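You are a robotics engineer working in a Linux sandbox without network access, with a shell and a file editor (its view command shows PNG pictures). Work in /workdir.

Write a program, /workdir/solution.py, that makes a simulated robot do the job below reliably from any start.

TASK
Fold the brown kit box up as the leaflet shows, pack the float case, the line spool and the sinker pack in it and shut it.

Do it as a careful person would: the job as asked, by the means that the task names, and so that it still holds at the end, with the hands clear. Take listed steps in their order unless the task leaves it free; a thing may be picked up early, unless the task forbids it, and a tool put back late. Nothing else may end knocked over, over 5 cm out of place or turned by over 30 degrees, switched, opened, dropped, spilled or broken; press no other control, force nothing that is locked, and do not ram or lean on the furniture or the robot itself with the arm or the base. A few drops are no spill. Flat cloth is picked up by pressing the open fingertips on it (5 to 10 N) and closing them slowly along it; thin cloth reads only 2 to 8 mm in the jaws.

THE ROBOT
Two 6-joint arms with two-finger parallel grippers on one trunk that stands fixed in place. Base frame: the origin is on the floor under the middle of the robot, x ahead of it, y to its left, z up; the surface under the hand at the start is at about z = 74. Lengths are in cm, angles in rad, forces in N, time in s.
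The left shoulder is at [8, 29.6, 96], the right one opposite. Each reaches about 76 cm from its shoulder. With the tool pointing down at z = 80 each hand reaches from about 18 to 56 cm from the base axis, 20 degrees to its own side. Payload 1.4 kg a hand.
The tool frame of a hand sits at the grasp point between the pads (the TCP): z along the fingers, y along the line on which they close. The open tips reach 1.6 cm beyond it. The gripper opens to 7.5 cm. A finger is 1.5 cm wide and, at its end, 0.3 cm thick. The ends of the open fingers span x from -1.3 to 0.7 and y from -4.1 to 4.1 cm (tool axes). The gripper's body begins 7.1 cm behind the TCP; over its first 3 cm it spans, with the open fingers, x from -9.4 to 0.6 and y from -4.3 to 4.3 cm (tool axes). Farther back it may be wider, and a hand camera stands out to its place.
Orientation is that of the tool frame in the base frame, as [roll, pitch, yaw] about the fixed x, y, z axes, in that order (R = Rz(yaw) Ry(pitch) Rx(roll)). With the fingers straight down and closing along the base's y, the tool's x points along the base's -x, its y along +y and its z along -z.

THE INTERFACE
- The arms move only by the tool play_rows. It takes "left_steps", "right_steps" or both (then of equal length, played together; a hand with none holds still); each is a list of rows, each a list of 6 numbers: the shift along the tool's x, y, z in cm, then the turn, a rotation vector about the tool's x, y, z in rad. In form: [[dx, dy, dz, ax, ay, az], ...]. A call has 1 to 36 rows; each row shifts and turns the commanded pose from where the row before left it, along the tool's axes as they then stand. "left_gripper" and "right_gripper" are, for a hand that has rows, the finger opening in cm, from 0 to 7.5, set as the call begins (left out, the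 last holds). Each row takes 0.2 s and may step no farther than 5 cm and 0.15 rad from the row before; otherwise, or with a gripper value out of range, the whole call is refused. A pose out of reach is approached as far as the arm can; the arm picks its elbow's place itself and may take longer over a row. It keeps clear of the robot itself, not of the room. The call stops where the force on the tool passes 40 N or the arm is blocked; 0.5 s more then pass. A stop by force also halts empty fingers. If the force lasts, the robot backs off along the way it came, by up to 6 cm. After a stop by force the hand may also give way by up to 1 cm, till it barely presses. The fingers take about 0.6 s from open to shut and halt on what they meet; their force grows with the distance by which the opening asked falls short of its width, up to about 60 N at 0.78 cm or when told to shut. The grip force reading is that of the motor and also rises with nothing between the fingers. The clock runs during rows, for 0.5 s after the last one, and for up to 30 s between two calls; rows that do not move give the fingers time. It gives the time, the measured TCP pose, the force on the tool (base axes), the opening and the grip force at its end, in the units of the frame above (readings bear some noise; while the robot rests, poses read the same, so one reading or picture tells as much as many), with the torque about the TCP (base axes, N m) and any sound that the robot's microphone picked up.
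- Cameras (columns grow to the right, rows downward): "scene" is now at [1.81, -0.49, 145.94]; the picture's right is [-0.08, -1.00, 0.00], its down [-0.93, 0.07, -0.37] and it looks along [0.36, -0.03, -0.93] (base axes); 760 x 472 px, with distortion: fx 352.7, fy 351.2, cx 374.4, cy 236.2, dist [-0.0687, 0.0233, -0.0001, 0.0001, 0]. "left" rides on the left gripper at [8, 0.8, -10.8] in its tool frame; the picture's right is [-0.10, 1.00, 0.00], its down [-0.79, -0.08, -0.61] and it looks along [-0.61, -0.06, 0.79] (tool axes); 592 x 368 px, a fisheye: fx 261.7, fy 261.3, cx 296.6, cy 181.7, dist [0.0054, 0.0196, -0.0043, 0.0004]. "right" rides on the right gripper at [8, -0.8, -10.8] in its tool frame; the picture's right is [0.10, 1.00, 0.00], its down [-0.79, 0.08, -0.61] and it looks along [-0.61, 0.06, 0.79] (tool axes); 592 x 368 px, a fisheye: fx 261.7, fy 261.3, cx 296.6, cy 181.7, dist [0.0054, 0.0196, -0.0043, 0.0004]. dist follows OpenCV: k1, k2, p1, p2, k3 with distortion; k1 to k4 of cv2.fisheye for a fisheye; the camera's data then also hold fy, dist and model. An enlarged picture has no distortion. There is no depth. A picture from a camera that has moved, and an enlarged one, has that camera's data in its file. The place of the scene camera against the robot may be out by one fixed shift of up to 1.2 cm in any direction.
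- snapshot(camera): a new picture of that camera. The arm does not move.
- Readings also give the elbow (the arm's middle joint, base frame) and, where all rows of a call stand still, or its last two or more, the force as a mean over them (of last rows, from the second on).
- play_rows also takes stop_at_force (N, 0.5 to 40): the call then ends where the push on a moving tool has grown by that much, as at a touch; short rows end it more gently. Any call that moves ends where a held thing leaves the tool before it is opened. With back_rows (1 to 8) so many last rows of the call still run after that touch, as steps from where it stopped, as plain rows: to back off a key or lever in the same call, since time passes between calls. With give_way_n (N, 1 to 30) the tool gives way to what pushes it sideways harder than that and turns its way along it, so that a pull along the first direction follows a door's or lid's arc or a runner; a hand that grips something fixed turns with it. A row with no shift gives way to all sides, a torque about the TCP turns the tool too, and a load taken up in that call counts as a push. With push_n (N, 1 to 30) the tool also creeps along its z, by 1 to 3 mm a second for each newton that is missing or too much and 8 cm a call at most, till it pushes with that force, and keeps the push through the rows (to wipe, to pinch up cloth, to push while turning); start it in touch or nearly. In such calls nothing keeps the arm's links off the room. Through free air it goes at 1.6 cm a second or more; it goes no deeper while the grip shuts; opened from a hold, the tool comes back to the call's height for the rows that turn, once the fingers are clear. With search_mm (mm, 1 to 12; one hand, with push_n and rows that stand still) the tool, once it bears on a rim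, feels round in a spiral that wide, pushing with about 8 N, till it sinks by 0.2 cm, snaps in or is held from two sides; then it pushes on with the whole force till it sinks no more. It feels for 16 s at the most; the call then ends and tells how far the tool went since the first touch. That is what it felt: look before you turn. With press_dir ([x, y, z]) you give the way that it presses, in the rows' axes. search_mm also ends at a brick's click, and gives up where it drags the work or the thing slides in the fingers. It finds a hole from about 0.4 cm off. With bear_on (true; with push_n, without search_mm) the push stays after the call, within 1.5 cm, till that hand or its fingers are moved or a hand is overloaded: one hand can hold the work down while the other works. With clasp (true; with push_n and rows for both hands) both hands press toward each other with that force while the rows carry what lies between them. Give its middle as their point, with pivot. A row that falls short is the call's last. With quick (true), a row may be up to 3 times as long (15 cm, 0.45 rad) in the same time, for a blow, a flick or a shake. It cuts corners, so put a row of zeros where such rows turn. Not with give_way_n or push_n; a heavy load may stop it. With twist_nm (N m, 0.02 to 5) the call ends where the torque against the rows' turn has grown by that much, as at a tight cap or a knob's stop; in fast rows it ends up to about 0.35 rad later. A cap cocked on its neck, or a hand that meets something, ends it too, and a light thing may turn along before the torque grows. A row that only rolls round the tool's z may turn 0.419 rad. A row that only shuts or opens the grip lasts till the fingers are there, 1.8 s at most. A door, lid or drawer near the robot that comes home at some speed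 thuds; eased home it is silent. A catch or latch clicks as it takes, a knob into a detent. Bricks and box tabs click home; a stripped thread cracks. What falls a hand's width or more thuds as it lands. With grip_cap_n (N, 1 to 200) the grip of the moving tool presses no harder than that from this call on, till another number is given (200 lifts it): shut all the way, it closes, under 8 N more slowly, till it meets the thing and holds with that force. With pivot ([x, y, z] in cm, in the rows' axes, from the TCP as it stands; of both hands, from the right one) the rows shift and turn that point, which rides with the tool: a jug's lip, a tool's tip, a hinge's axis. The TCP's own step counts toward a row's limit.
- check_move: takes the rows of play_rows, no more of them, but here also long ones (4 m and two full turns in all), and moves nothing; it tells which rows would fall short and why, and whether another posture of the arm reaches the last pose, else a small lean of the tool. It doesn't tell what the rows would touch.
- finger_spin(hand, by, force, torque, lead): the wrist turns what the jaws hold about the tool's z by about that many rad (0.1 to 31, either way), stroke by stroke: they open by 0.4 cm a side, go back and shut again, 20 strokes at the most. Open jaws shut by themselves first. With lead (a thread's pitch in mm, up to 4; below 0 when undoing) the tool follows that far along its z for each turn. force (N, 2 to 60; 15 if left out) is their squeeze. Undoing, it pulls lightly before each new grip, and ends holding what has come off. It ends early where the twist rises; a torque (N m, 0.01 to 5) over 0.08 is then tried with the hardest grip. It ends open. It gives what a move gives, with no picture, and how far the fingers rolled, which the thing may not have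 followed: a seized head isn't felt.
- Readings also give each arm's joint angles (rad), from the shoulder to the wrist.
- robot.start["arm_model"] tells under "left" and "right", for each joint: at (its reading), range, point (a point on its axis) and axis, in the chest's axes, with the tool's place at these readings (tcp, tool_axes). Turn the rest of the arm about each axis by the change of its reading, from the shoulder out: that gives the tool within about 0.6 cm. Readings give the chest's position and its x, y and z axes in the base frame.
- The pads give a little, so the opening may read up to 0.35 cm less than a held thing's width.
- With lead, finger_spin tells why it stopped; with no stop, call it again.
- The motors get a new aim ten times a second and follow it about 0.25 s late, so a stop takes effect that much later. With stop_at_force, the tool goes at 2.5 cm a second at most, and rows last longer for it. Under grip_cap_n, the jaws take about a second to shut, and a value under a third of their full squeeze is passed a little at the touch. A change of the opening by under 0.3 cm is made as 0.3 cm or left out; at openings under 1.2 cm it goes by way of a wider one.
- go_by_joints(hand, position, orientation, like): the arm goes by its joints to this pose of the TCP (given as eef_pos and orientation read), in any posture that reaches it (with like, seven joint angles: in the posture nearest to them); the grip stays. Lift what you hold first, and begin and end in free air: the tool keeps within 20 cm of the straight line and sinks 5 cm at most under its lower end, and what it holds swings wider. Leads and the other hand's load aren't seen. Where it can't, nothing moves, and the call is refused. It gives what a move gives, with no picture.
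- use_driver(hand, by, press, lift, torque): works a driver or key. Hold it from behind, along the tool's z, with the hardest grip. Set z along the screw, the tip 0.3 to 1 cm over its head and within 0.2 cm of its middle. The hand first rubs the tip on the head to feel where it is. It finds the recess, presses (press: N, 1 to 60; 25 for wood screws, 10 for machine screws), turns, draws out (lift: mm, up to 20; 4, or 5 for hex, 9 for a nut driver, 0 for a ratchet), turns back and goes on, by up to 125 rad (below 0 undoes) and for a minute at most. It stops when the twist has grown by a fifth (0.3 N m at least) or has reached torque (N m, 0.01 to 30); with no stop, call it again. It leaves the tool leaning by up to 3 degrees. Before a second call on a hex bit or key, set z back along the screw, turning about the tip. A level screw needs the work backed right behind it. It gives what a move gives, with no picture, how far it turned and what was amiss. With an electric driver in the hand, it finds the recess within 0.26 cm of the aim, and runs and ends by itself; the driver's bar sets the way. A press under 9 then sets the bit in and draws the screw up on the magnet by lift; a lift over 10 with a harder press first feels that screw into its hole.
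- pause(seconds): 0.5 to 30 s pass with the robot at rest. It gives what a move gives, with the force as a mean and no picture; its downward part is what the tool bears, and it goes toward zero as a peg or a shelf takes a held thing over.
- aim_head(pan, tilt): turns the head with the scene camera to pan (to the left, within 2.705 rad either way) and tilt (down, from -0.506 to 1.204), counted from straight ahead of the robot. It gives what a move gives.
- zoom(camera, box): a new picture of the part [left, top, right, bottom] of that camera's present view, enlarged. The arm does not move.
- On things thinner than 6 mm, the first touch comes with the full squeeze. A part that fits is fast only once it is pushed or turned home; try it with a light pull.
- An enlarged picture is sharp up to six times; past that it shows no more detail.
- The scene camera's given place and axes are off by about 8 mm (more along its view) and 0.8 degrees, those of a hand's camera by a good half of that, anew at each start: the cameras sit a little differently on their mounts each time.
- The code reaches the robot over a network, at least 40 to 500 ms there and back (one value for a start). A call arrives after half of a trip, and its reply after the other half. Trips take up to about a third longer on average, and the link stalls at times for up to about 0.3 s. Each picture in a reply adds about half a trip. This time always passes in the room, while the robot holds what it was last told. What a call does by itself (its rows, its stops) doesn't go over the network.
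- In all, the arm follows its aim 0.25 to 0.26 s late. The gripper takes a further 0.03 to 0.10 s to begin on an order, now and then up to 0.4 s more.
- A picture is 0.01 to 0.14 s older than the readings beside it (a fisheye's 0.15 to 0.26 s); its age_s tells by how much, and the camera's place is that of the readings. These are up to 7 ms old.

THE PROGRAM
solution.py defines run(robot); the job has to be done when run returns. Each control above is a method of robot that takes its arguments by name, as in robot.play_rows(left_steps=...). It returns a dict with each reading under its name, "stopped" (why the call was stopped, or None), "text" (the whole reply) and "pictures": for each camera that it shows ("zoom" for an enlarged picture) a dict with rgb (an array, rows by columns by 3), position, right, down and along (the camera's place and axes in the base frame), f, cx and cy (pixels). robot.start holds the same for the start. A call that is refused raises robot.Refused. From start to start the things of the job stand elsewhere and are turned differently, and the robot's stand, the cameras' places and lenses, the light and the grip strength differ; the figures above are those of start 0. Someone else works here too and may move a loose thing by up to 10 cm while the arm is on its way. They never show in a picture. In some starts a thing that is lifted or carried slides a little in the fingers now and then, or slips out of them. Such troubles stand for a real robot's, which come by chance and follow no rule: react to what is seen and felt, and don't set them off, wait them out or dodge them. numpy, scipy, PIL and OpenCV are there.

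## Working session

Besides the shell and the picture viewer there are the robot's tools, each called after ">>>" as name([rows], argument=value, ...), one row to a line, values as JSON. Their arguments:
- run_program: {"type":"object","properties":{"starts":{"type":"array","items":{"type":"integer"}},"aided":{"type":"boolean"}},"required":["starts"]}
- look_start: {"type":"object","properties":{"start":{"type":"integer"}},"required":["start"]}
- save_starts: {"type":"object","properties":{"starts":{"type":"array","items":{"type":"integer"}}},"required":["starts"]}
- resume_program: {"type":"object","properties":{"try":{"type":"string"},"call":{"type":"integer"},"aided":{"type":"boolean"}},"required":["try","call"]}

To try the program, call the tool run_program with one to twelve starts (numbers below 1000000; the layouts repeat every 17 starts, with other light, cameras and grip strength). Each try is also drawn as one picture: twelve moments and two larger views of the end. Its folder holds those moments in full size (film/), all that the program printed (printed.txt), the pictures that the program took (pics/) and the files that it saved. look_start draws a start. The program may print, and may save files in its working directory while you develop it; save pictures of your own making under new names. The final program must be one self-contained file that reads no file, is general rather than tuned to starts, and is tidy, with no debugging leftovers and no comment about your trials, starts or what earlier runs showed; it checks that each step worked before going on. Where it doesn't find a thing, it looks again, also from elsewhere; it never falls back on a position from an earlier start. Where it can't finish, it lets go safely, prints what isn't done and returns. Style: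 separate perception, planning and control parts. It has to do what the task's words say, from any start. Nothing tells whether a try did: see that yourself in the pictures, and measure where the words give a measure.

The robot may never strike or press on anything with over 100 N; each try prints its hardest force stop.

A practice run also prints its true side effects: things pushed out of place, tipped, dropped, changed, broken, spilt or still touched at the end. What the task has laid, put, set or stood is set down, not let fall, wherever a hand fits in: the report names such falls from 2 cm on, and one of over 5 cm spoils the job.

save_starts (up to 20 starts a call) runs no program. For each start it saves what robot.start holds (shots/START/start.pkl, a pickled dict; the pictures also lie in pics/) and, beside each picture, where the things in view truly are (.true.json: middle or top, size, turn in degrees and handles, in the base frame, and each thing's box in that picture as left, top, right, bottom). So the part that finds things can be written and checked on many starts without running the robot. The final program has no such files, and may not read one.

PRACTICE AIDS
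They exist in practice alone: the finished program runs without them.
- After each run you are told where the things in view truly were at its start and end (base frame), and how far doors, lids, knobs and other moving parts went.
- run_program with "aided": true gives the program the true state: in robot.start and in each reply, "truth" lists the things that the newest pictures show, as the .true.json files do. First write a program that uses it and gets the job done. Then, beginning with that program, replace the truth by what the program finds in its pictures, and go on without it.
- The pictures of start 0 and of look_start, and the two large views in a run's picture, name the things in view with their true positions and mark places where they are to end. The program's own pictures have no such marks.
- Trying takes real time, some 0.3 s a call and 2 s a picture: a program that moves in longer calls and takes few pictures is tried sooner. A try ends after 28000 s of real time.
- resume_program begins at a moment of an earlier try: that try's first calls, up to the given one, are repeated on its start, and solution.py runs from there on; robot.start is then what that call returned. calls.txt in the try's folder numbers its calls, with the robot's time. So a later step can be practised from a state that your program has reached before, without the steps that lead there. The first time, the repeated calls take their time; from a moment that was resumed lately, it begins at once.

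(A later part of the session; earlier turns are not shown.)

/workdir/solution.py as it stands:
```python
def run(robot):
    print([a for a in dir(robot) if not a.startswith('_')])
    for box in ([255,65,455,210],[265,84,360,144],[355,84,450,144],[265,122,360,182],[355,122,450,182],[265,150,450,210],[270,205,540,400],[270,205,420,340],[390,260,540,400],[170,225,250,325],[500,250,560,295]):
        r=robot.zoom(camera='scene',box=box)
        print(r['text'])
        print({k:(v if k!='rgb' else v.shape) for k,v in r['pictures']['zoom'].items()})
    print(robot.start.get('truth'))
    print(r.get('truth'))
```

>>> run_program(starts=[1], aided=true)

```text
start 1: the program ran to its end; ended at 2 s after 11 calls; force stops 0; side effects: none; picture: runs/002_start1/film.png
truly, at the start (base frame, cm): brown kit box middle [51.3, 1.3, 74.1], turned 150.0 degrees; float case middle [47.9, 36.2, 74.9], turned -22.0 degrees; brown kit box inside top [51.3, 1.2, 74.3], turned 150.0 degrees; line spool middle [61.2, 34.4, 74.8], turned -76.0 degrees; sinker pack middle [52.6, -32.9, 74.9], turned -75.0 degrees; brown kit box lid flap middle [36.0, -25.2, 74.1], turned to 0.0 degrees (shut 90.0, open 0.0); yellow core pin middle [51.0, -70.9, 75.5], turned -90.0 degrees; brown kit box left lid wing middle [49.5, -22.2, 74.1], turned to 0.0 degrees (shut 90.0, open 0.0); blue core pin middle [51.0, -75.3, 75.5], turned -90.0 degrees; brown kit box lid middle [40.9, -16.8, 74.1], turned to -0.0 degrees (shut 90.0, open 0.0); red core pin middle [51.0, -79.7, 75.4], turned -90.0 degrees; pin board middle [55.7, -75.3, 75.0], turned -90.0 degrees; brown kit box right lid wing middle [31.9, -12.0, 74.1], turned to 0.0 degrees (shut 90.0, open 0.0); brown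 kit box left back ear middle [55.7, -13.5, 74.1], turned to 0.0 degrees (shut 90.0, open 0.0)
truly, at the end (base frame, cm): brown kit box middle [51.3, 1.3, 74.1], turned 150.0 degrees; float case middle [47.9, 36.2, 74.9], turned -22.0 degrees; brown kit box inside top [51.3, 1.2, 74.3], turned 150.0 degrees; line spool middle [61.2, 34.4, 74.8], turned -76.0 degrees; sinker pack middle [52.6, -32.9, 74.9], turned -75.0 degrees; brown kit box lid flap middle [36.0, -25.2, 74.1], turned to 0.0 degrees (shut 90.0, open 0.0); yellow core pin middle [51.0, -70.9, 75.5], turned -90.0 degrees; brown kit box left lid wing middle [49.5, -22.2, 74.1], turned to 0.0 degrees (shut 90.0, open 0.0); blue core pin middle [51.0, -75.3, 75.5], turned -90.0 degrees; brown kit box lid middle [40.9, -16.8, 74.1], turned to -0.0 degrees (shut 90.0, open 0.0); red core pin middle [51.0, -79.7, 75.4], turned -90.0 degrees; pin board middle [55.7, -75.3, 75.0], turned -90.0 degrees; brown kit box right lid wing middle [31.9, -12.0, 74.1], turned to 0.0 degrees (shut 90.0, open 0.0); brown kit box left back ear middle [55.7, -13.5, 74.1], turned to 0.0 degrees (shut 90.0, open 0.0)
truly, parts that move: brown kit box lid flap turns from 90 (shut) to 0 (open) degrees: 0 at the start, 0 to 0 on the way, 0 at the end; brown kit box left lid wing turns from 90 (shut) to 0 (open) degrees: 0 at the start, 0 to 0 on the way, 0 at the end; brown kit box lid turns from 90 (shut) to 0 (open) degrees: -0 at the start, -0 to -0 on the way, -0 at the end; brown kit box right lid wing turns from 90 (shut) to 0 (open) degrees: 0 at the start, 0 to 0 on the way, 0 at the end; brown kit box left back ear turns from 90 (shut) to 0 (open) degrees: 0 at the start, 0 to 0 on the way, 0 at the end
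3.8, -12.7, 74.1], 'now': 0.0, 'shut_open': [90.0, 0.0]}, {'name': 'brown kit box left back ear', 'centre': [55.7, -13.5, 74.1], 'handles': [[53.7, -14.9, 74.1]], 'moves': 'turns', 'axis': [-0.87, 0.5, 0.0], 'pivot': [57.2, -11.1, 74.1], 'now': 0.0, 'shut_open': [90.0, 0.0]}]
[{'name': 'brown kit box', 'centre': [51.3, 1.3, 74.1], 'size': [17.3, 16.3, 0.3], 'yaw': 150.0, 'tilt': 0, 'foot_top_z': [74.0, 74.3]}, {'name': 'float case', 'centre': [47.9, 36.2, 74.9], 'size': [12.5, 4.2, 1.8], 'yaw': -22.0, 'tilt': 0, 'foot_top_z': [74.0, 75.8]}, {'name': 'brown kit box inside', 'top': [51.3, 1.2, 74.3], 'size': [14.6, 12.6], 'yaw': 150.0}, {'name': 'line spool', 'centre': [61.2, 34.4, 74.8], 'size': [5.4, 5.4, 1.7], 'yaw': -76.0, 'tilt': 0, 'foot_top_z': [74.0, 75.7]}, {'name': 'sinker pack', 'centre': [52.6, -32.9, 74.9], 'size': [5.8, 4.4, 1.8], 'yaw': -75.0, 'tilt': 0, 'foot_top_z': [74.0, 75.8]}, {'name': 'brown kit box lid flap', 'centre': [36.0, -25.2, 74.1], 'handles': [[35.3, -26.5, 74.1]], 'moves': 'turns', 'axis': [-0.87, 0.5, 0.0], 'pivot': [37.1, -23.4, 74.1], 'now': 0.0, 'shut_open': [90.0, 0.0]}, {'name': 'yellow core pin', 'centre': [51.0, -70.9, 75.5], 'size': [1.3, 9.4, 1.3], 'yaw': -90.0, 'tilt': 0, 'foot_top_z': [74.8, 76.1]}, {'name': 'brown kit box left lid wing', 'centre': [49.5, -22.2, 74.1], 'handles': [[50.2, -24.0, 74.1]], 'moves': 'turns', 'axis': [-0.5, -0.87, 0.0], 'pivot': [48.0, -20.9, 74.1], 'now': 0.0, 'shut_open': [90.0, 0.0]}, {'name': 'blue core pin', 'centre': [51.0, -75.3, 75.5], 'size': [1.3, 9.4, 1.3], 'yaw': -90.0, 'tilt': 0, 'foot_top_z': [74.8, 76.1]}, {'name': 'brown kit box lid', 'centre': [40.9, -16.8, 74.1], 'moves': 'turns', 'axis': [-0.87, 0.5, 0.0], 'pivot': [44.7, -10.2, 74.1], 'now': -0.0, 'shut_open': [90.0, 0.0]}, {'name':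 'red core pin', 'centre': [51.0, -79.7, 75.4], 'size': [1.3, 9.4, 1.3], 'yaw': -90.0, 'tilt': 0, 'foot_top_z': [74.8, 76.1]}, {'name': 'pin board', 'centre': [55.7, -75.3, 75.0], 'size': [11.4, 22.0, 2.0], 'yaw': -90.0, 'tilt': 0, 'foot_top_z': [74.0, 76.0]}, {'name': 'brown kit box right lid wing', 'centre': [31.9, -12.0, 74.1], 'handles': [[30.0, -12.3, 74.1]], 'moves': 'turns', 'axis': [0.5, 0.87, 0.0], 'pivot': [33.8, -12.7, 74.1], 'now': 0.0, 'shut_open': [90.0, 0.0]}, {'name': 'brown kit box left back ear', 'centre': [55.7, -13.5, 74.1], 'handles': [[53.7, -14.9, 74.1]], 'moves': 'turns', 'axis': [-0.87, 0.5, 0.0], 'pivot': [57.2, -11.1, 74.1], 'now': 0.0, 'shut_open': [90.0, 0.0]}]
```

```bash
cd /workdir; ls -R runs/002_start1; cat runs/002_start1/calls.txt; head -c 3000 runs/002_start1/printed.txt
```

```text
runs/002_start1:
calls.txt
film
film.png
pics
printed.txt
solution.py

runs/002_start1/film:
00_0s.png
01_0s.png
02_0s.png
03_0s.png
04_0s.png
05_0s.png
06_2s.png
07_2s.png
08_2s.png
09_2s.png
10_2s.png
11_2s.png

runs/002_start1/pics:
000_left.json
000_left.png
000_right.json
000_right.png
000_scene.json
000_scene.png
001_zoom.json
001_zoom.png
002_zoom.json
002_zoom.png
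003_zoom.json
003_zoom.png
004_zoom.json
004_zoom.png
005_zoom.json
005_zoom.png
006_zoom.json
006_zoom.png
007_zoom.json
007_zoom.png
008_zoom.json
008_zoom.png
009_zoom.json
009_zoom.png
010_zoom.json
010_zoom.png
011_zoom.json
011_zoom.png
1 0.1 s zoom
2 0.3 s zoom
3 0.5 s zoom
4 0.6 s zoom
5 0.8 s zoom
6 1.0 s zoom
7 1.2 s zoom
8 1.4 s zoom
9 1.6 s zoom
10 1.7 s zoom
11 1.9 s zoom
['Refused', 'start']
3.18 times; it has an f, cx and cy of its own
{'position': array([4.3600e+00, 5.0000e-02, 1.4827e+02]), 'right': array([ 0.0059, -1.    ,  0.    ]), 'down': array([-0.7819, -0.0046, -0.6234]), 'along': array([ 0.6234,  0.0037, -0.7819]), 'f': 1298.4, 'cx': 443.0, 'cy': 556.2, 'age_s': 0.022, 'rgb': (473, 760, 3)}
7.62 times; it has an f, cx and cy of its own
{'position': array([4.3600e+00, 5.0000e-02, 1.4827e+02]), 'right': array([ 0.0059, -1.    ,  0.    ]), 'down': array([-0.7819, -0.0046, -0.6234]), 'along': array([ 0.6234,  0.0037, -0.7819]), 'f': 3107.9, 'cx': 857.4, 'cy': 1180.1, 'age_s': 0.035, 'rgb': (473, 760, 3)}
7.66 times; it has an f, cx and cy of its own
{'position': array([4.3600e+00, 5.0000e-02, 1.4827e+02]), 'right': array([ 0.0059, -1.    ,  0.    ]), 'down': array([-0.7819, -0.0046, -0.6234]), 'along': array([ 0.6234,  0.0037, -0.7819]), 'f': 3125.3, 'cx': 162.3, 'cy': 1184.0, 'age_s': 0.048, 'rgb': (473, 760, 3)}
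7.71 times; it has an f, cx and cy of its own
{'position': array([4.3600e+00, 5.0000e-02, 1.4827e+02]), 'right': array([ 0.0059, -1.    ,  0.    ]), 'down': array([-0.7819, -0.0046, -0.6234]), 'along': array([ 0.6234,  0.0037, -0.7819]), 'f': 3147.1, 'cx': 861.4, 'cy': 892.9, 'age_s': 0.027, 'rgb': (473, 760, 3)}
7.74 times; it has an f, cx and cy of its own
{'position': array([4.3600e+00, 5.0000e-02, 1.4827e+02]), 'right': array([ 0.0059, -1.    ,  0.    ]), 'down': array([-0.7819, -0.0046, -0.6234]), 'along': array([ 0.6234,  0.0037, -0.7819]), 'f': 3160.3, 'cx': 160.5, 'cy': 894.7, 'age_s': 0.049, 'rgb': (473, 760, 3)}
4.08 times; it has an f, cx and cy of its own
{'position': array([4.3600e+00, 5.0000e-02, 1.4827e+02]), 'right': array([ 0.0059, -1.    ,  0.    ]), 'down': array([-0.7819, -0.0046, -0.6234]), 'along': array([ 0.6234,  0.0037, -0.7819]), 'f': 1665.2, 'cx': 449.7, 'cy': 467.9, 'age_s': 0.029, 'rgb': (473, 760, 3)}
2.37 times; it has an f, cx and cy of its own
{'position': array([4.3600e+00, 5.0000e-02, 1.4827e+02]), 'right': array([ 0.0059, -1.    ,  0.    ]), 'down': array([-0.7819, -0.0046, -0.6234]), 'along': array([ 0.6234,  0.0037, -0.7819]), 'f': 965.7, 'cx': 305.3, 'cy': 74.9, 'age_s': 0.018, 'rgb': (473, 760, 3)}
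3.46 times; it has an f, cx and cy of its own
{'position': array([4.3600e+00, 5.0000e-02, 1.4827e+02]), 'right': array([ 0.0059, -1.    ,  0.    ]), 'down': array([-0.7819, -0.0046, -0.6234]), 'along': array([ 0.6234,  0.0037, -0.7819]), 'f': 1411.7, 'cx': 482.8, 'cy': 108.7, 'age_s': 0.031, 'rgb': (473, 760, 3)}
3.28 times; it has an f, cx and cy of its own
{'position': array([4.3600e+00, 5.0000e-02, 1.4827e+02]), 'right': array([ 0.0059, -1.    ,  0.    ]), 'down': array([-0.7819, -0.0046, -0.6234]), 'along': array([ 0.6234,  0.0037, -0.7819]), 'f': 1338.6, 'cx': 76.9, 'cy': -78.6, 'age_s': 0.043, 'rgb': (473, 760, 3)}
4.62 times; it has an f, cx and cy of its own
{'position': array([4.3600e+00, 5.0000e-02, 1.4827e+02]), 'right': array([ 0.0059, -1.    ,  0.    
```

View /workdir/runs/002_start1/pics/001_zoom.png

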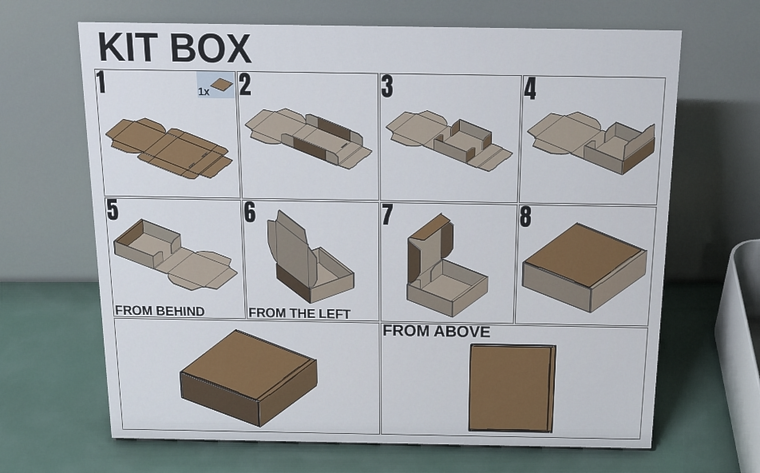

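```bash
cd /workdir; python3 -c "
from PIL import Image
W=Image.new('RGB',(760*2,473*2))
for j in range(4):
    W.paste(Image.open(f'runs/002_start1/pics/00{j+2}_zoom.png'),(760*(j%2),473*(j//2)))
W.save('tmp/a.png')
W=Image.new('RGB',(760*2,473*3))
for j in range(6):
    W.paste(Image.open(f'runs/002_start1/pics/{j+6:03d}_zoom.png'),(760*(j%2),473*(j//2)))
W.save('tmp/b.png')
"
```

```text
(no output)
```

View /workdir/tmp/a.png

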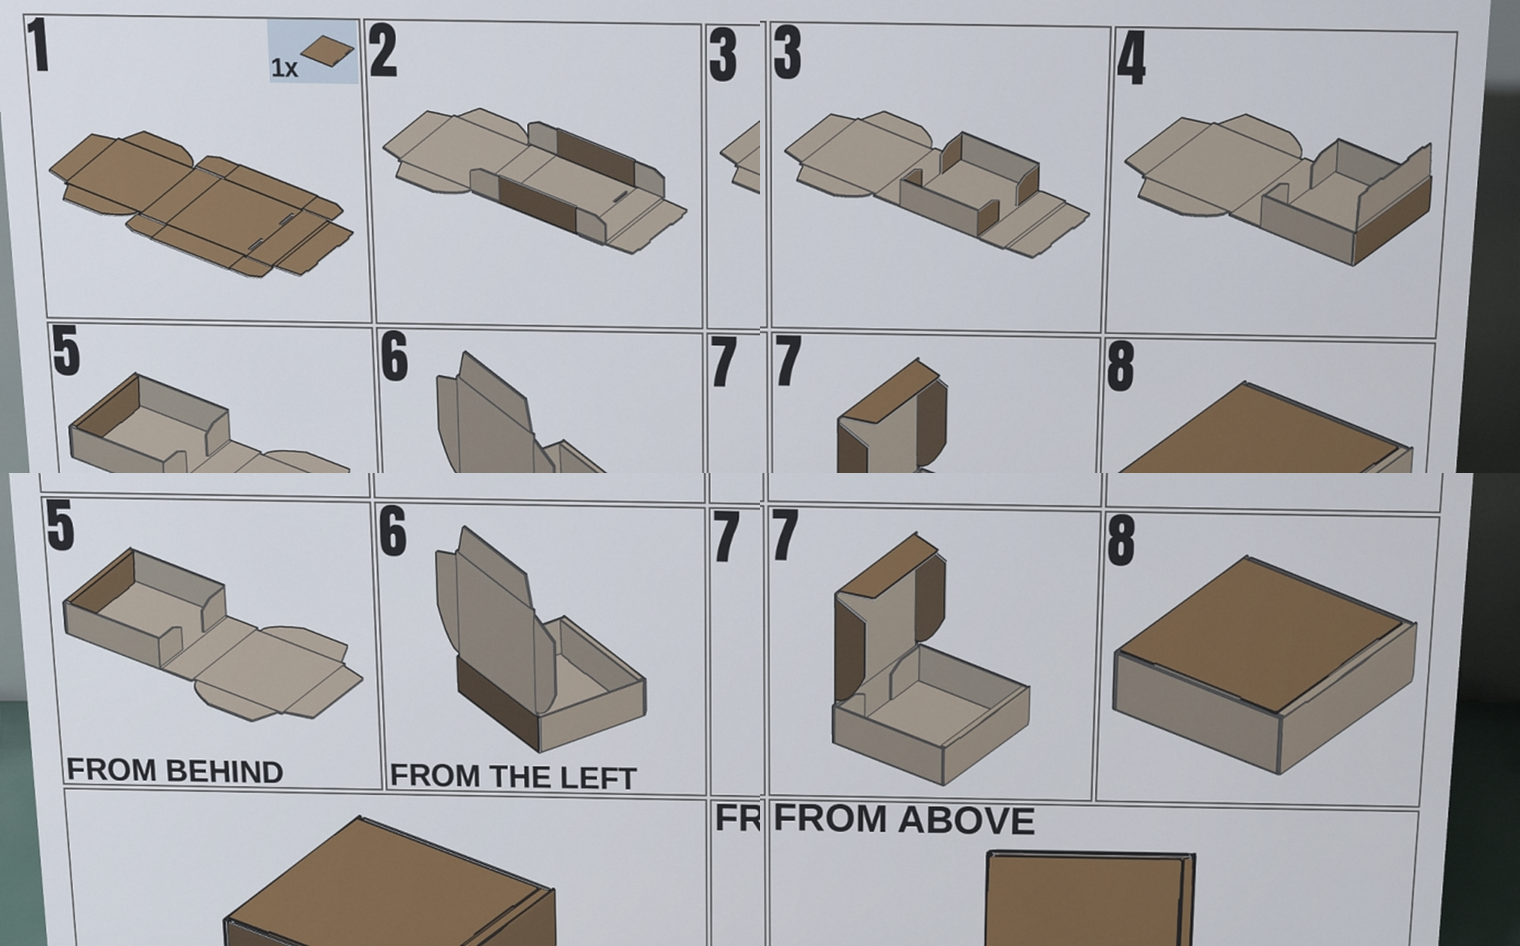

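View /workdir/tmp/b.png

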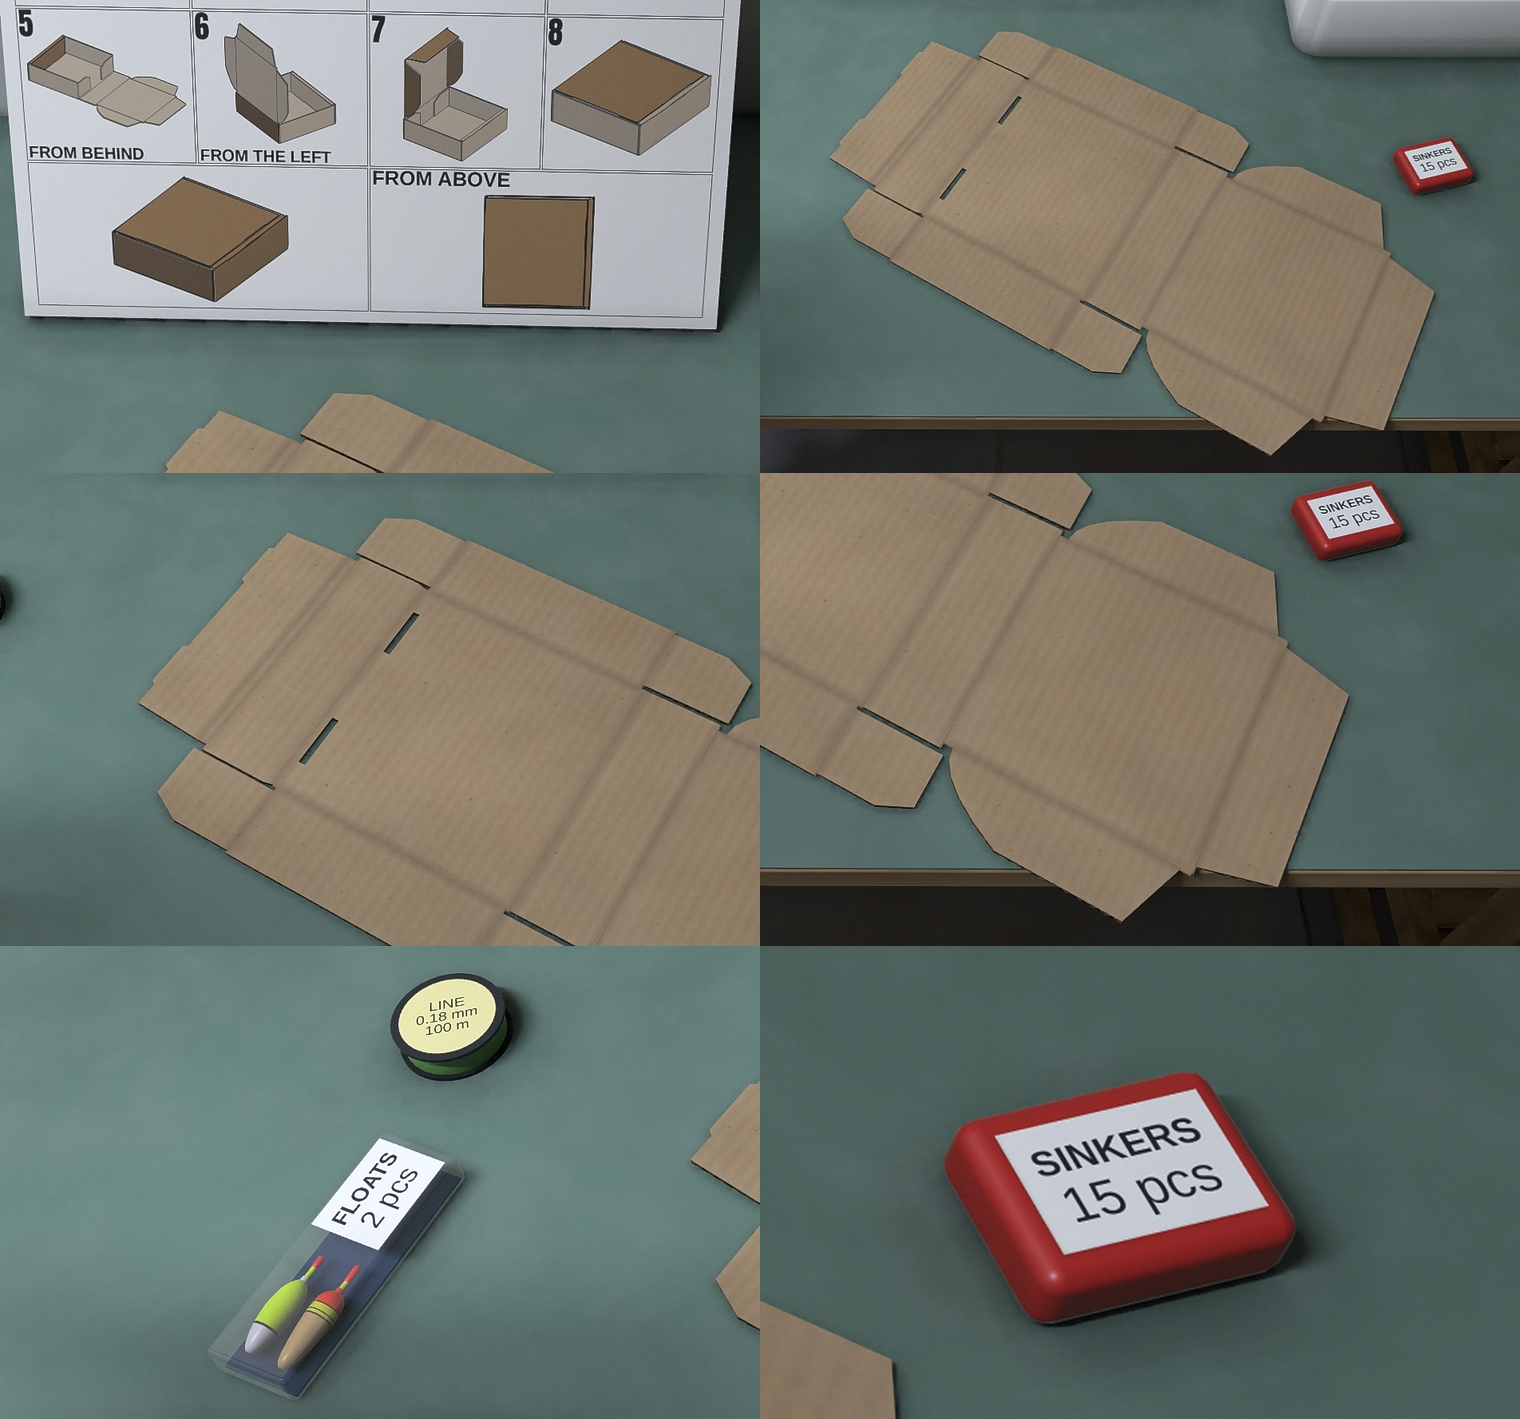

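```bash
mkdir -p /workdir/dev && cd /workdir && python3 -c "
import importlib
for m in ['mujoco','matplotlib','sklearn','skimage','numba','torch','shapely','trimesh']:
    try: importlib.import_module(m); print(m,'yes')
    except Exception as e: print(m,'no')
"; which gcc g++ cc
cat > dev/lib0.py <<'EOF'
import numpy as np, cv2, time, pickle
from scipy.spatial.transform import Rotation as Rot
np.set_printoptions(precision=2, suppress=True, linewidth=160)
def unit(v):
    v=np.asarray(v,float); return v/np.linalg.norm(v)
def rv(v): return Rot.from_rotvec(v).as_matrix()
def logR(R): return Rot.from_matrix(R).as_rotvec()
def pose_of(r,h):
    return np.array(r[h+'_eef_pos'],float), Rot.from_euler('xyz',r[h+'_orientation']).as_matrix()
def frame(z,x):
    z=unit(z); x=np.asarray(x,float); x=unit(x-z*(x@z)); return np.column_stack([x,np.cross(z,x),z])
def rows_to(p,R,p1,R1,step=3.0,turn=0.12,n=None):
    w=logR(R.T@R1)
    n=n or max(1,int(np.ceil(max(np.linalg.norm(p1-p)/step,np.linalg.norm(w)/turn))))
    rows=[]
    for i in range(n):
        Ri=R@rv(w*i/n)
        rows.append([*map(float,Ri.T@(p1-p)/n),*map(float,w/n)])
    return rows
EOF
cat > dev/e1.py <<'EOF'
def run(robot):
    r=robot.start
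    h='right'
    p,R=pose_of(r,h)
    print('start',p)
    def show(tag,r):
        q,Q=pose_of(r,h)
        print(tag,r['clock'],'cmd',p,'meas',q,'err',q-p,'rot',np.degrees(logR(Q@R.T)),'F',r[h+'_ft_force'],r['stopped'],list(r['pictures']))
    for i in range(3):
        r=robot.play_rows(right_steps=[[0]*6]); show('zero',r)
    print(r['text'])
    def go(p1,R1,**k):
        nonlocal p,R
        p1=np.array(p1,float)
        t=time.time()
        r=robot.play_rows(right_steps=rows_to(p,R,p1,R1),**k); p,R=p1,R1; show('go %.1f'%(time.time()-t),r); return r
    D=frame([0,0,-1],[-1,0,0])
    go([40,-10,95],D)
    for i in range(3):
        r=robot.play_rows(right_steps=[[0]*6]); show('zero',r)
    go([40,-10,90],D)
    go([40,-10,95],D)
    go([45,-10,95],D)
    go([40,-10,95],D)
    def zoom():
        c=robot.start['pictures']['scene']
        q=p-R[:,2]*7-c['position']
        u=c['cx']+c['f']*(q@c['right'])/(q@c['along']); v=c['cy']+c['f']*(q@c['down'])/(q@c['along'])
        robot.zoom(camera='scene',box=[int(u-130),int(v-90),int(u+130),int(v+90)])
    view=unit([0.55,0,-0.83])
    go([40,10,105],frame([0,1,0],[0,0,-1])) 
    go([40,10,105],frame([0,1,0],view)); zoom()
    go([40,10,105],frame([0,1,0],view),right_gripper=0); zoom()
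    go([40,10,105],frame([0,1,0],np.cross([0,1,0],view))); zoom()
    go([40,10,105],frame([0,1,0],view)); 
    r=go([40,10,105],frame([0,1,0],-np.cross([0,1,0],view)),right_gripper=7.5); zoom()
    print(r['text'])
    print(robot.check_move(right_steps=[[0,0,60,0,0,0]]))
EOF
cat dev/lib0.py dev/e1.py > solution.py
```

```text
mujoco yes
matplotlib no
sklearn no
skimage no
numba no
torch no
shapely no
trimesh nowhich: no gcc in (/usr/local/sbin:/usr/local/bin:/usr/sbin:/usr/bin:/sbin:/bin)
which: no g++ in (/usr/local/sbin:/usr/local/bin:/usr/sbin:/usr/bin:/sbin:/bin)
which: no cc in (/usr/local/sbin:/usr/local/bin:/usr/sbin:/usr/bin:/sbin:/bin)
```

>>> run_program(starts=[1], aided=true)

```text
start 1: the program ran to its end; ended at 31 s after 22 calls; force stops 0; side effects: none; picture: runs/003_start1/film.png
truly, at the start (base frame, cm): brown kit box middle [51.3, 1.3, 74.1], turned 150.0 degrees; float case middle [47.9, 36.2, 74.9], turned -22.0 degrees; brown kit box inside top [51.3, 1.2, 74.3], turned 150.0 degrees; line spool middle [61.2, 34.4, 74.8], turned -76.0 degrees; sinker pack middle [52.6, -32.9, 74.9], turned -75.0 degrees; brown kit box lid flap middle [36.0, -25.2, 74.1], turned to 0.0 degrees (shut 90.0, open 0.0); yellow core pin middle [51.0, -70.9, 75.5], turned -90.0 degrees; brown kit box left lid wing middle [49.5, -22.2, 74.1], turned to 0.0 degrees (shut 90.0, open 0.0); blue core pin middle [51.0, -75.3, 75.5], turned -90.0 degrees; brown kit box lid middle [40.9, -16.8, 74.1], turned to -0.0 degrees (shut 90.0, open 0.0); red core pin middle [51.0, -79.7, 75.4], turned -90.0 degrees; pin board middle [55.7, -75.3, 75.0], turned -90.0 degrees; brown kit box right lid wing middle [31.9, -12.0, 74.1], turned to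 0.0 degrees (shut 90.0, open 0.0); brown kit box left back ear middle [55.7, -13.5, 74.1], turned to 0.0 degrees (shut 90.0, open 0.0)
truly, at the end (base frame, cm): brown kit box middle [51.3, 1.3, 74.1], turned 150.0 degrees; float case middle [47.9, 36.2, 74.9], turned -22.0 degrees; brown kit box inside top [51.3, 1.2, 74.3], turned 150.0 degrees; line spool middle [61.2, 34.4, 74.8], turned -76.0 degrees; sinker pack middle [52.6, -32.9, 74.9], turned -75.0 degrees; brown kit box right side middle [41.6, 6.9, 74.1], turned to 0.0 degrees (shut 90.0, open 0.0); brown kit box right front ear middle [47.0, 16.2, 74.1], turned to -0.0 degrees (shut 90.0, open 0.0); brown kit box right back ear middle [36.3, -2.3, 74.1], turned to 0.0 degrees (shut 90.0, open 0.0); brown kit box front wall middle [56.7, 10.6, 74.1], turned to -0.0 degrees (shut 90.0, open 0.0); brown kit box back wall middle [46.0, -8.0, 74.1], turned to -0.0 degrees (shut 90.0, open 0.0); brown kit box wall top middle [58.1, 13.1, 74.1], turned to -0.0 degrees (shut 90.0, open 0.0); brown kit box inner wall middle [59.6, 15.6, 74.1], turned to -0.0 degrees (shut 90.0, open 0.0); brown kit box right lid wing middle [31.9, -12.0, 74.1], turned to 0.0 degrees (shut 90.0, open 0.0); brown kit box left side middle [61.1, -4.3, 74.1], turned to -0.0 degrees (shut 90.0, open 0.0); brown kit box lid middle [40.9, -16.8, 74.1], turned to -0.0 degrees (shut 90.0, open 0.0); brown kit box left front ear middle [66.4, 5.0, 74.1], turned to -0.0 degrees (shut 90.0, open 0.0)
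truly, parts that move: brown kit box lid flap turns from 90 (shut) to 0 (open) degrees: 0 at the start, 0 to 0 on the way, 0 at the end; brown kit box left lid wing turns from 90 (shut) to 0 (open) degrees: 0 at the start, 0 to 0 on the way, 0 at the end; brown kit box lid turns from 90 (shut) to 0 (open) degrees: -0 at the start, -0 to -0 on the way, -0 at the end; brown kit box right lid wing turns from 90 (shut) to 0 (open) degrees: 0 at the start, 0 to 0 on the way, 0 at the end; brown kit box left back ear turns from 90 (shut) to 0 (open) degrees: 0 at the start, 0 to 0 on the way, 0 at the end; brown kit box back wall turns from 90 (shut) to 0 (open) degrees: -0 at the start, -0 to -0 on the way, -0 at the end; brown kit box right back ear turns from 90 (shut) to 0 (open) degrees: 0 at the start, 0 to 0 on the way, 0 at the end; brown kit box right side turns from 90 (shut) to 0 (open) degrees: 0 at the start, 0 to 0 on the way, 0 at the end
op': [51.3, 1.2, 74.3], 'size': [14.6, 12.6], 'yaw': 150.0}, {'name': 'line spool', 'centre': [61.2, 34.4, 74.8], 'size': [5.4, 5.4, 1.7], 'yaw': -76.0, 'tilt': 0, 'foot_top_z': [74.0, 75.7]}, {'name': 'sinker pack', 'centre': [52.6, -32.9, 74.9], 'size': [5.8, 4.4, 1.8], 'yaw': -75.0, 'tilt': 0, 'foot_top_z': [74.0, 75.8]}, {'name': 'brown kit box right side', 'centre': [41.6, 6.9, 74.1], 'moves': 'turns', 'axis': [0.5, 0.87, 0.0], 'pivot': [43.8, 5.6, 74.1], 'now': 0.0, 'shut_open': [90.0, 0.0]}, {'name': 'brown kit box right front ear', 'centre': [47.0, 16.2, 74.1], 'handles': [[48.5, 18.0, 74.1]], 'moves': 'turns', 'axis': [0.87, -0.5, 0.0], 'pivot': [45.5, 13.7, 74.1], 'now': -0.0, 'shut_open': [90.0, 0.0]}, {'name': 'brown kit box right back ear', 'centre': [36.3, -2.3, 74.1], 'handles': [[35.6, -4.4, 74.1]], 'moves': 'turns',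 'axis': [-0.87, 0.5, 0.0], 'pivot': [37.7, 0.2, 74.1], 'now': 0.0, 'shut_open': [90.0, 0.0]}, {'name': 'brown kit box front wall', 'centre': [56.7, 10.6, 74.1], 'moves': 'turns', 'axis': [0.87, -0.5, 0.0], 'pivot': [55.4, 8.4, 74.1], 'now': -0.0, 'shut_open': [90.0, 0.0]}, {'name': 'brown kit box back wall', 'centre': [46.0, -8.0, 74.1], 'moves': 'turns', 'axis': [-0.87, 0.5, 0.0], 'pivot': [47.3, -5.8, 74.1], 'now': -0.0, 'shut_open': [90.0, 0.0]}, {'name': 'brown kit box wall top', 'centre': [58.1, 13.1, 74.1], 'moves': 'turns', 'axis': [0.87, -0.5, 0.0], 'pivot': [58.0, 12.8, 74.1], 'now': -0.0, 'shut_open': [90.0, 0.0]}, {'name': 'brown kit box inner wall', 'centre': [59.6, 15.6, 74.1], 'handles': [[60.4, 17.0, 74.1]], 'moves': 'turns', 'axis': [0.87, -0.5, 0.0], 'pivot': [58.3, 13.4, 74.1], 'now': -0.0, 'shut_open': [90.0, 0.0]}, {'name': 'brown kit box right lid wing', 'centre': [31.9, -12.0, 74.1], 'handles': [[30.0, -12.3, 74.1]], 'moves': 'turns', 'axis': [0.5, 0.87, 0.0], 'pivot': [33.8, -12.7, 74.1], 'now': 0.0, 'shut_open': [90.0, 0.0]}, {'name': 'brown kit box left side', 'centre': [61.1, -4.3, 74.1], 'moves': 'turns', 'axis': [-0.5, -0.87, 0.0], 'pivot': [58.8, -3.0, 74.1], 'now': -0.0, 'shut_open': [90.0, 0.0]}, {'name': 'brown kit box lid', 'centre': [40.9, -16.8, 74.1], 'moves': 'turns', 'axis': [-0.87, 0.5, 0.0], 'pivot': [44.7, -10.2, 74.1], 'now': -0.0, 'shut_open': [90.0, 0.0]}, {'name': 'brown kit box left front ear', 'centre': [66.4, 5.0, 74.1], 'handles': [[66.7, 7.5, 74.1]], 'moves': 'turns', 'axis': [0.87, -0.5, 0.0], 'pivot': [65.0, 2.4, 74.1], 'now': -0.0, 'shut_open': [90.0, 0.0]}], 'pictures': {}}
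```

```bash
cd /workdir; cut -c1-260 runs/003_start1/printed.txt | head -90; ls runs/003_start1/pics | grep png | tr '\n' ' '; python3 -c "import mujoco; print(mujoco.__version__)"
```

```text
start [ 35.65 -48.27  95.11]
zero 0.8 cmd [ 35.65 -48.27  95.11] meas [ 35.66 -48.28  95.11] err [ 0.01 -0.01  0.  ] rot [0. 0. 0.] F [0.7, -0.8, -0.1] None []
zero 1.6 cmd [ 35.65 -48.27  95.11] meas [ 35.66 -48.28  95.11] err [ 0.01 -0.01  0.  ] rot [0. 0. 0.] F [-0.3, -0.3, -0.6] None []
zero 2.5 cmd [ 35.65 -48.27  95.11] meas [ 35.66 -48.28  95.11] err [ 0.01 -0.01  0.  ] rot [0. 0. 0.] F [0.6, 0.1, 0.1] None []
clock: 2.5
left_eef_pos: [23.29, 49.03, 102.38]
left_orientation: [3.124, -0.002, 3.141]
left_ft_force: [0.6, 0.9, 0.2]
left_mean force: [0.42, -0.18, 0.31]
left_moment: [0.0, -0.01, 0.03]
left_gripper_width: 7.51
left_finger_force: 0.0
left_joint angles: [-0.712, 0.063, 0.0, 1.587, 1.48, 1.585, -0.712]
left_elbow: [8.79, 32.4, 122.31]
right_eef_pos: [35.66, -48.28, 95.11]
right_orientation: [-3.114, 0.004, 3.14]
right_ft_force: [0.6, 0.1, 0.1]
right_mean force: [-0.11, 0.14, -0.12]
right_moment: [0.0, 0.0, 0.04]
right_gripper_width: 7.51
right_finger_force: 0.1
right_joint angles: [-0.482, 0.433, 0.0, 1.41, 1.281, 1.593, -0.48]
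right_elbow: [17.6, -36.13, 120.01]
right joints allow a turn about the tool's z of: [2.618, -1.571]
chest position: [-0.01, -0.0, 96.0]
chest axes: [[1.0, 0.0, 0.0], [0.0, 1.0, 0.0], [0.0, 0.0, 1.0]]
head pan, tilt: [0.005, 0.897]
go 2.4 5.7 cmd [ 40. -10.  95.] meas [40.2  -9.99 95.16] err [0.2  0.01 0.16] rot [-0.09 -0.17  0.09] F [-3.3, -1.4, -1.3] None []
zero 6.5 cmd [ 40. -10.  95.] meas [40.25 -9.98 95.18] err [0.25 0.02 0.18] rot [ 0.03 -0.29  0.09] F [-0.5, -0.1, -0.3] None []
zero 7.4 cmd [ 40. -10.  95.] meas [40.28 -9.97 95.18] err [0.28 0.03 0.18] rot [ 0.03 -0.29  0.09] F [0.0, -0.4, 0.1] None []
zero 8.2 cmd [ 40. -10.  95.] meas [40.28 -9.97 95.18] err [0.28 0.03 0.18] rot [ 0.03 -0.29  0.09] F [-0.8, -0.7, 0.1] None []
go 0.8 9.3 cmd [ 40. -10.  90.] meas [ 40.04 -10.19  89.87] err [ 0.04 -0.19 -0.13] rot [-0.21  0.23 -0.09] F [2.0, 0.9, 0.5] None []
go 0.9 10.4 cmd [ 40. -10.  95.] meas [ 39.82 -10.16  94.59] err [-0.18 -0.16 -0.41] rot [-0.32  0.29  0.21] F [-2.4, -1.7, -0.9] None []
go 0.9 11.4 cmd [ 45. -10.  95.] meas [43.47 -9.91 95.14] err [-1.53  0.09  0.14] rot [ 0.32 -0.92  0.09] F [1.7, 1.0, 1.3] None []
go 1.1 12.5 cmd [ 40. -10.  95.] meas [ 38.4  -10.27  94.74] err [-1.6  -0.27 -0.26] rot [-0.32  0.23  0.09] F [1.9, 0.8, 0.1] None []
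go 3.2 16.7 cmd [ 40.  10. 105.] meas [ 38.42   9.94 105.12] err [-1.58 -0.06  0.12] rot [ 0.11 -0.25 -0.79] F [0.8, -0.1, 0.4] None []
go 1.6 18.4 cmd [ 40.  10. 105.] meas [ 38.38   9.97 104.79] err [-1.62 -0.03 -0.21] rot [-0.26  0.02  0.11] F [1.2, 0.6, -0.4] None []
go 1.0 19.8 cmd [ 40.  10. 105.] meas [ 38.33   9.87 104.76] err [-1.67 -0.13 -0.24] rot [-0.23  0.14  0.17] F [0.1, -0.2, 0.2] None []
go 2.8 23.4 cmd [ 40.  10. 105.] meas [ 38.16  10.02 105.05] err [-1.84  0.02  0.05] rot [-0.01 -0.27  0.02] F [-0.8, 0.7, 0.1] None []
go 2.7 27.1 cmd [ 40.  10. 105.] meas [ 38.46   9.82 104.71] err [-1.54 -0.18 -0.29] rot [-0.16  0.43 -0.04] F [-1.3, -0.3, 0.5] None []
go 2.7 30.6 cmd [ 40.  10. 105.] meas [ 38.24   9.99 105.16] err [-1.76 -0.01  0.16] rot [1.64 4.01 0.01] F [-1.1, -1.0, 1.0] None []
clock: 30.6
left_eef_pos: [23.29, 49.03, 102.38]
left_orientation: [3.124, -0.002, 3.141]
left_ft_force: [0.9, -0.5, 0.0]
left_moment: [-0.01, 0.0, 0.0]
left_gripper_width: 7.51
left_finger_force: 0.1
left_joint angles: [-0.712, 0.063, 0.0, 1.587, 1.482, 1.585, -0.712]
left_elbow: [8.79, 32.4, 122.31]
right_eef_pos: [38.24, 9.99, 105.16]
right_orientation: [-1.538, -0.515, -0.017]
right_ft_force: [-1.1, -1.0, 1.0]
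right_moment: [-0.04, 0.02, 0.05]
right_gripper_width: 7.47
right_finger_force: 0.0
right_joint angles: [0.689, 0.389, 0.0, 2.231, -1.096, 0.691, -2.051]
right_elbow: [15.29, -22.3, 120.4]
right hand out of reach, approached as far as the arm can: row 14 (row 14: joint 6 at its end (1 is at the shoulder); short by 0.0 cm and 0.087 rad)
right joints allow a turn about the tool's z of: [4.014, 0.0]
chest position: [-0.01, -0.0, 96.0]
chest axes: [[1.0, 0.0, 0.0], [0.0, 1.0, 0.0], [0.0, 0.0, 1.0]]
head pan, tilt: [0.005, 0.897]
{'stopped': None, 'text': 'right hand would fall short: row 1 (row 1: joint 6 at its end (1 is at the shoulder); short by 30.1 cm and 0.017 rad; no clear posture reaches the last pose from here)', 'right hand would fall short': 'row 1 (row 1: joint 6 at its en
000_left.png 000_right.png 000_scene.png 017_zoom.png 019_zoom.png 022_zoom.png 026_zoom.png 3.10.0
```

```bash
cd /workdir; cat > dev/mont.py <<'EOF'
import sys,glob
from PIL import Image
def mont(files,out,cols=2,w=760):
    ims=[Image.open(f).convert('RGB') for f in files]
    ims=[im.resize((w,int(im.height*w/im.width)),Image.LANCZOS) for im in ims]
    h=max(im.height for im in ims); rows=(len(ims)+cols-1)//cols
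    W=Image.new('RGB',(w*cols,h*rows))
    for j,im in enumerate(ims): W.paste(im,(w*(j%cols),h*(j//cols)))
    W.save(out)
if __name__=='__main__':
    cols=int(sys.argv[1]); w=int(sys.argv[2]); mont(sys.argv[3:],'/workdir/tmp/a.png',cols,w)
EOF
python3 dev/mont.py 2 760 runs/003_start1/pics/*zoom.png
```

```text
(no output)
```

View /workdir/tmp/a.png

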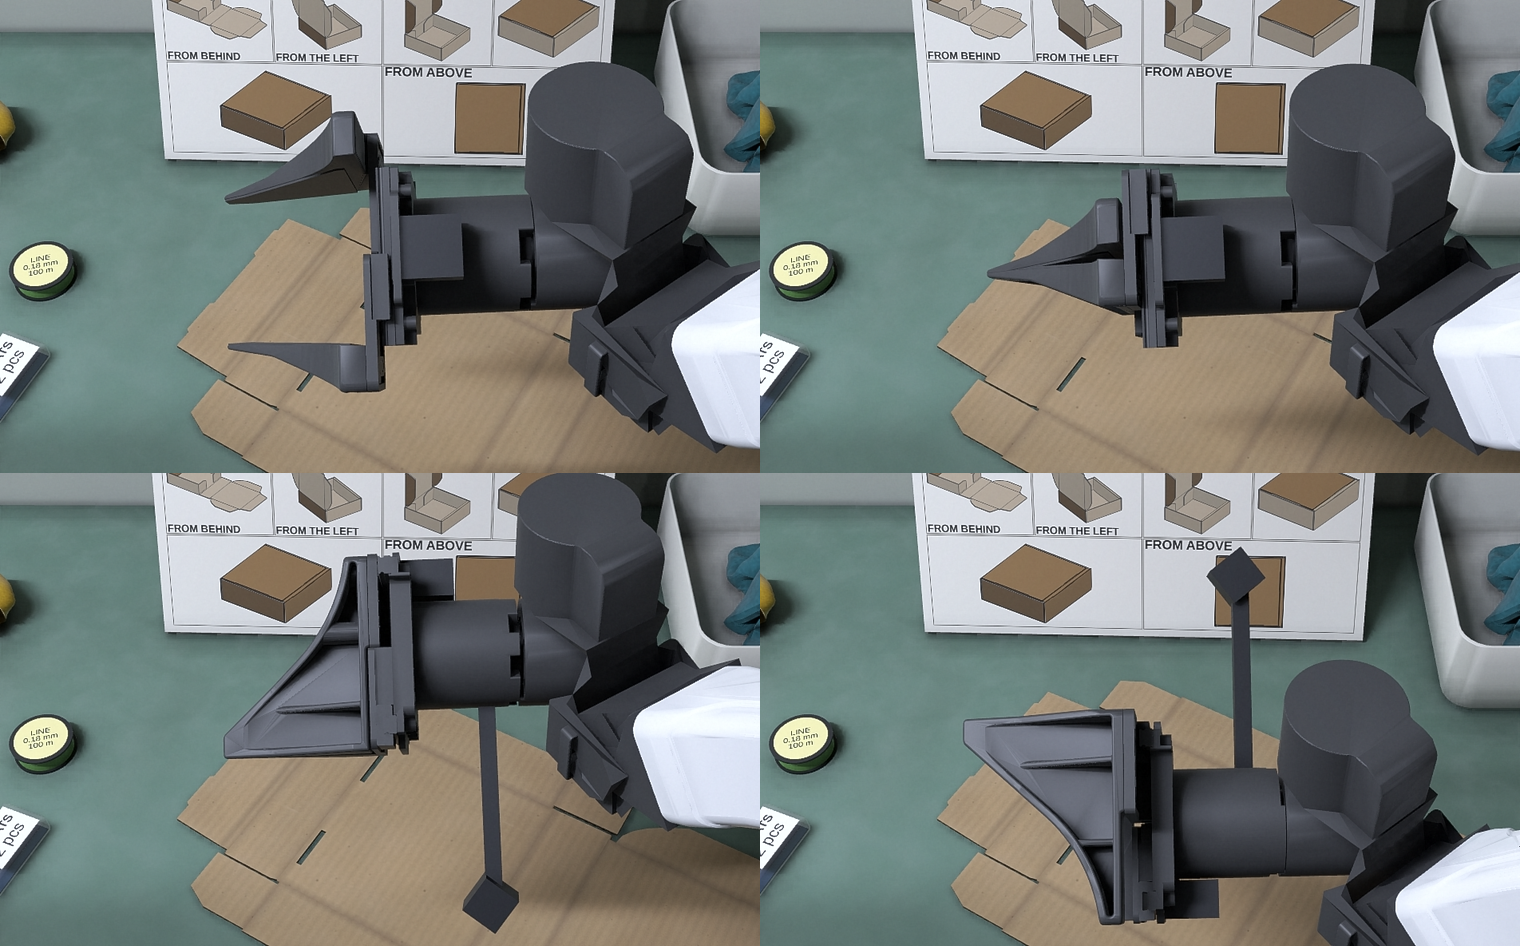

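```bash
cd /workdir; cat > dev/util.py <<'EOF'
import json, numpy as np, cv2
def load(path):
    c=json.load(open(path.replace('.png','.json')))
    for k in ('position','right','down','along','dist'):
        if k in c: c[k]=np.array(c[k],float)
    c['rgb']=cv2.imread(path)[:,:,::-1].copy()
    return c
def project(c,P):
    q=np.asarray(P,float)-c['position']
    x,y,z=q@c['right'],q@c['down'],q@c['along']
    m=c.get('model')
    if m=='fisheye':
        r=np.hypot(x,y)+1e-12; t=np.arctan2(r,z); k=c['dist']; t2=t*t
        s=t*(1+t2*(k[0]+t2*(k[1]+t2*(k[2]+t2*k[3]))))/r
        x,y=x*s,y*s
    else:
        x,y=x/z,y/z
        if m=='radial':
            k=c['dist']; r2=x*x+y*y; s=1+r2*(k[0]+r2*(k[1]+r2*k[4]))
            x,y=x*s+2*k[2]*x*y+k[3]*(r2+2*x*x),y*s+k[2]*(r2+2*y*y)+2*k[3]*x*y
    return np.stack([c['cx']+c['f']*x,c['cy']+c.get('fy',c['f'])*y],-1)
def rect(c,o,a,b,ra,rb,s):
    A,B=np.meshgrid(np.arange(ra[0],ra[1],1/s),np.arange(rb[0],rb[1],1/s))
    P=o+A[...,None]*a+B[...,None]*b
    uv=project(c,P).astype(np.float32)
    return cv2.remap(c['rgb'],uv[...,0],uv[...,1],cv2.INTER_CUBIC)
EOF
cat > dev/t1.py <<'EOF'
import sys; sys.path.insert(0,'dev')
from util import *
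import glob
# pivots in box frame, averaged over starts
acc={}
for i in range(17):
    T={}
    for c in ['scene','left','right']:
        for t in json.load(open(f'shots/{i}/pics/000_{c}.true.json'))['things']: T[t['name']]=t
    b=T['brown kit box']; a=np.radians(b['yaw']); R=np.array([[np.cos(a),np.sin(a)],[-np.sin(a),np.cos(a)]])
    for n,t in T.items():
        if 'moves' in t:
            for k in ('centre','pivot','handles'):
                if k in t: acc.setdefault((n[14:],k),[]).append(R@(np.array(t[k]).ravel()[:2]-b['centre'][:2]))
        if 'top' in t and 'kit' in n: acc.setdefault((n[14:],'top'),[]).append(R@(np.array(t['top']).ravel()[:2]-b['centre'][:2]))
for k in sorted(acc): print(k,np.mean(acc[k],0).round(2),np.std(acc[k],0).round(2))
a=np.radians(150); u=np.array([np.cos(a),np.sin(a),0]); v=np.array([-np.sin(a),np.cos(a),0])
c=load('runs/002_start1/pics/007_zoom.png')
im=rect(c,np.array([51.3,1.3,74.3]),v,u,(-22,36),(-16,16),26)
cv2.imwrite('tmp/a.png',im[:,:,::-1])
EOF
python3 dev/t1.py
```

```text
('back wall', 'centre') [ 0.04 10.74] [0.06 0.04]
('back wall', 'pivot') [0.01 8.17] [0.06 0.04]
('front wall', 'centre') [-1.000e-02 -1.073e+01] [0.06 0.04]
('front wall', 'pivot') [-0.01 -8.14] [0.06 0.03]
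('inner wall', 'centre') [ -0.05 -16.45] [0.11 0.05]
('inner wall', 'handles') [ -0.03 -18.15] [0.11 0.05]
('inner wall', 'pivot') [ -0.03 -13.93] [0.1  0.04]
('inside', 'top') [-0.    0.16] [0.04 0.05]
('left back ear', 'centre') [-11.2  10.7] [0.07 0.07]
('left back ear', 'handles') [-10.16  12.87] [0.08 0.08]
('left back ear', 'pivot') [-11.27   7.83] [0.06 0.07]
('left front ear', 'centre') [-11.24 -10.71] [0.09 0.09]
('left front ear', 'handles') [-10.2  -12.99] [0.1  0.08]
('left front ear', 'pivot') [-11.29  -7.79] [0.07 0.08]
('left lid wing', 'centre') [-10.12  21.25] [0.11 0.06]
('left lid wing', 'handles') [-11.64  22.45] [0.11 0.07]
('left lid wing', 'pivot') [-8.18 20.94] [0.09 0.05]
('left side', 'centre') [-11.22   0.02] [0.04 0.09]
('left side', 'pivot') [-8.66  0.02] [0.05 0.08]
('lid', 'centre') [2.000e-02 2.094e+01] [0.12 0.04]
('lid', 'pivot') [ 0.   13.26] [0.07 0.04]
('lid flap', 'centre') [3.000e-02 3.066e+01] [0.17 0.04]
('lid flap', 'handles') [ 0.04 32.08] [0.18 0.04]
('lid flap', 'pivot') [ 0.05 28.55] [0.16 0.04]
('right back ear', 'centre') [11.2  10.66] [0.07 0.09]
('right back ear', 'handles') [10.79 12.85] [0.07 0.09]
('right back ear', 'pivot') [11.29  7.8 ] [0.05 0.07]
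('right front ear', 'centre') [ 11.18 -10.77] [0.09 0.08]
('right front ear', 'handles') [ 10.75 -13.03] [0.08 0.07]
('right front ear', 'pivot') [11.24 -7.84] [0.08 0.07]
('right lid wing', 'centre') [10.19 21.23] [0.11 0.07]
('right lid wing', 'handles') [11.73 22.42] [0.12 0.09]
('right lid wing', 'pivot') [ 8.22 20.92] [0.1  0.06]
('right side', 'centre') [11.22 -0.02] [0.03 0.07]
('right side', 'pivot') [ 8.65 -0.02] [0.03 0.08]
('wall top', 'centre') [-1.000e-02 -1.361e+01] [0.11 0.03]
('wall top', 'pivot') [ -0.03 -13.25] [0.09 0.03]
```

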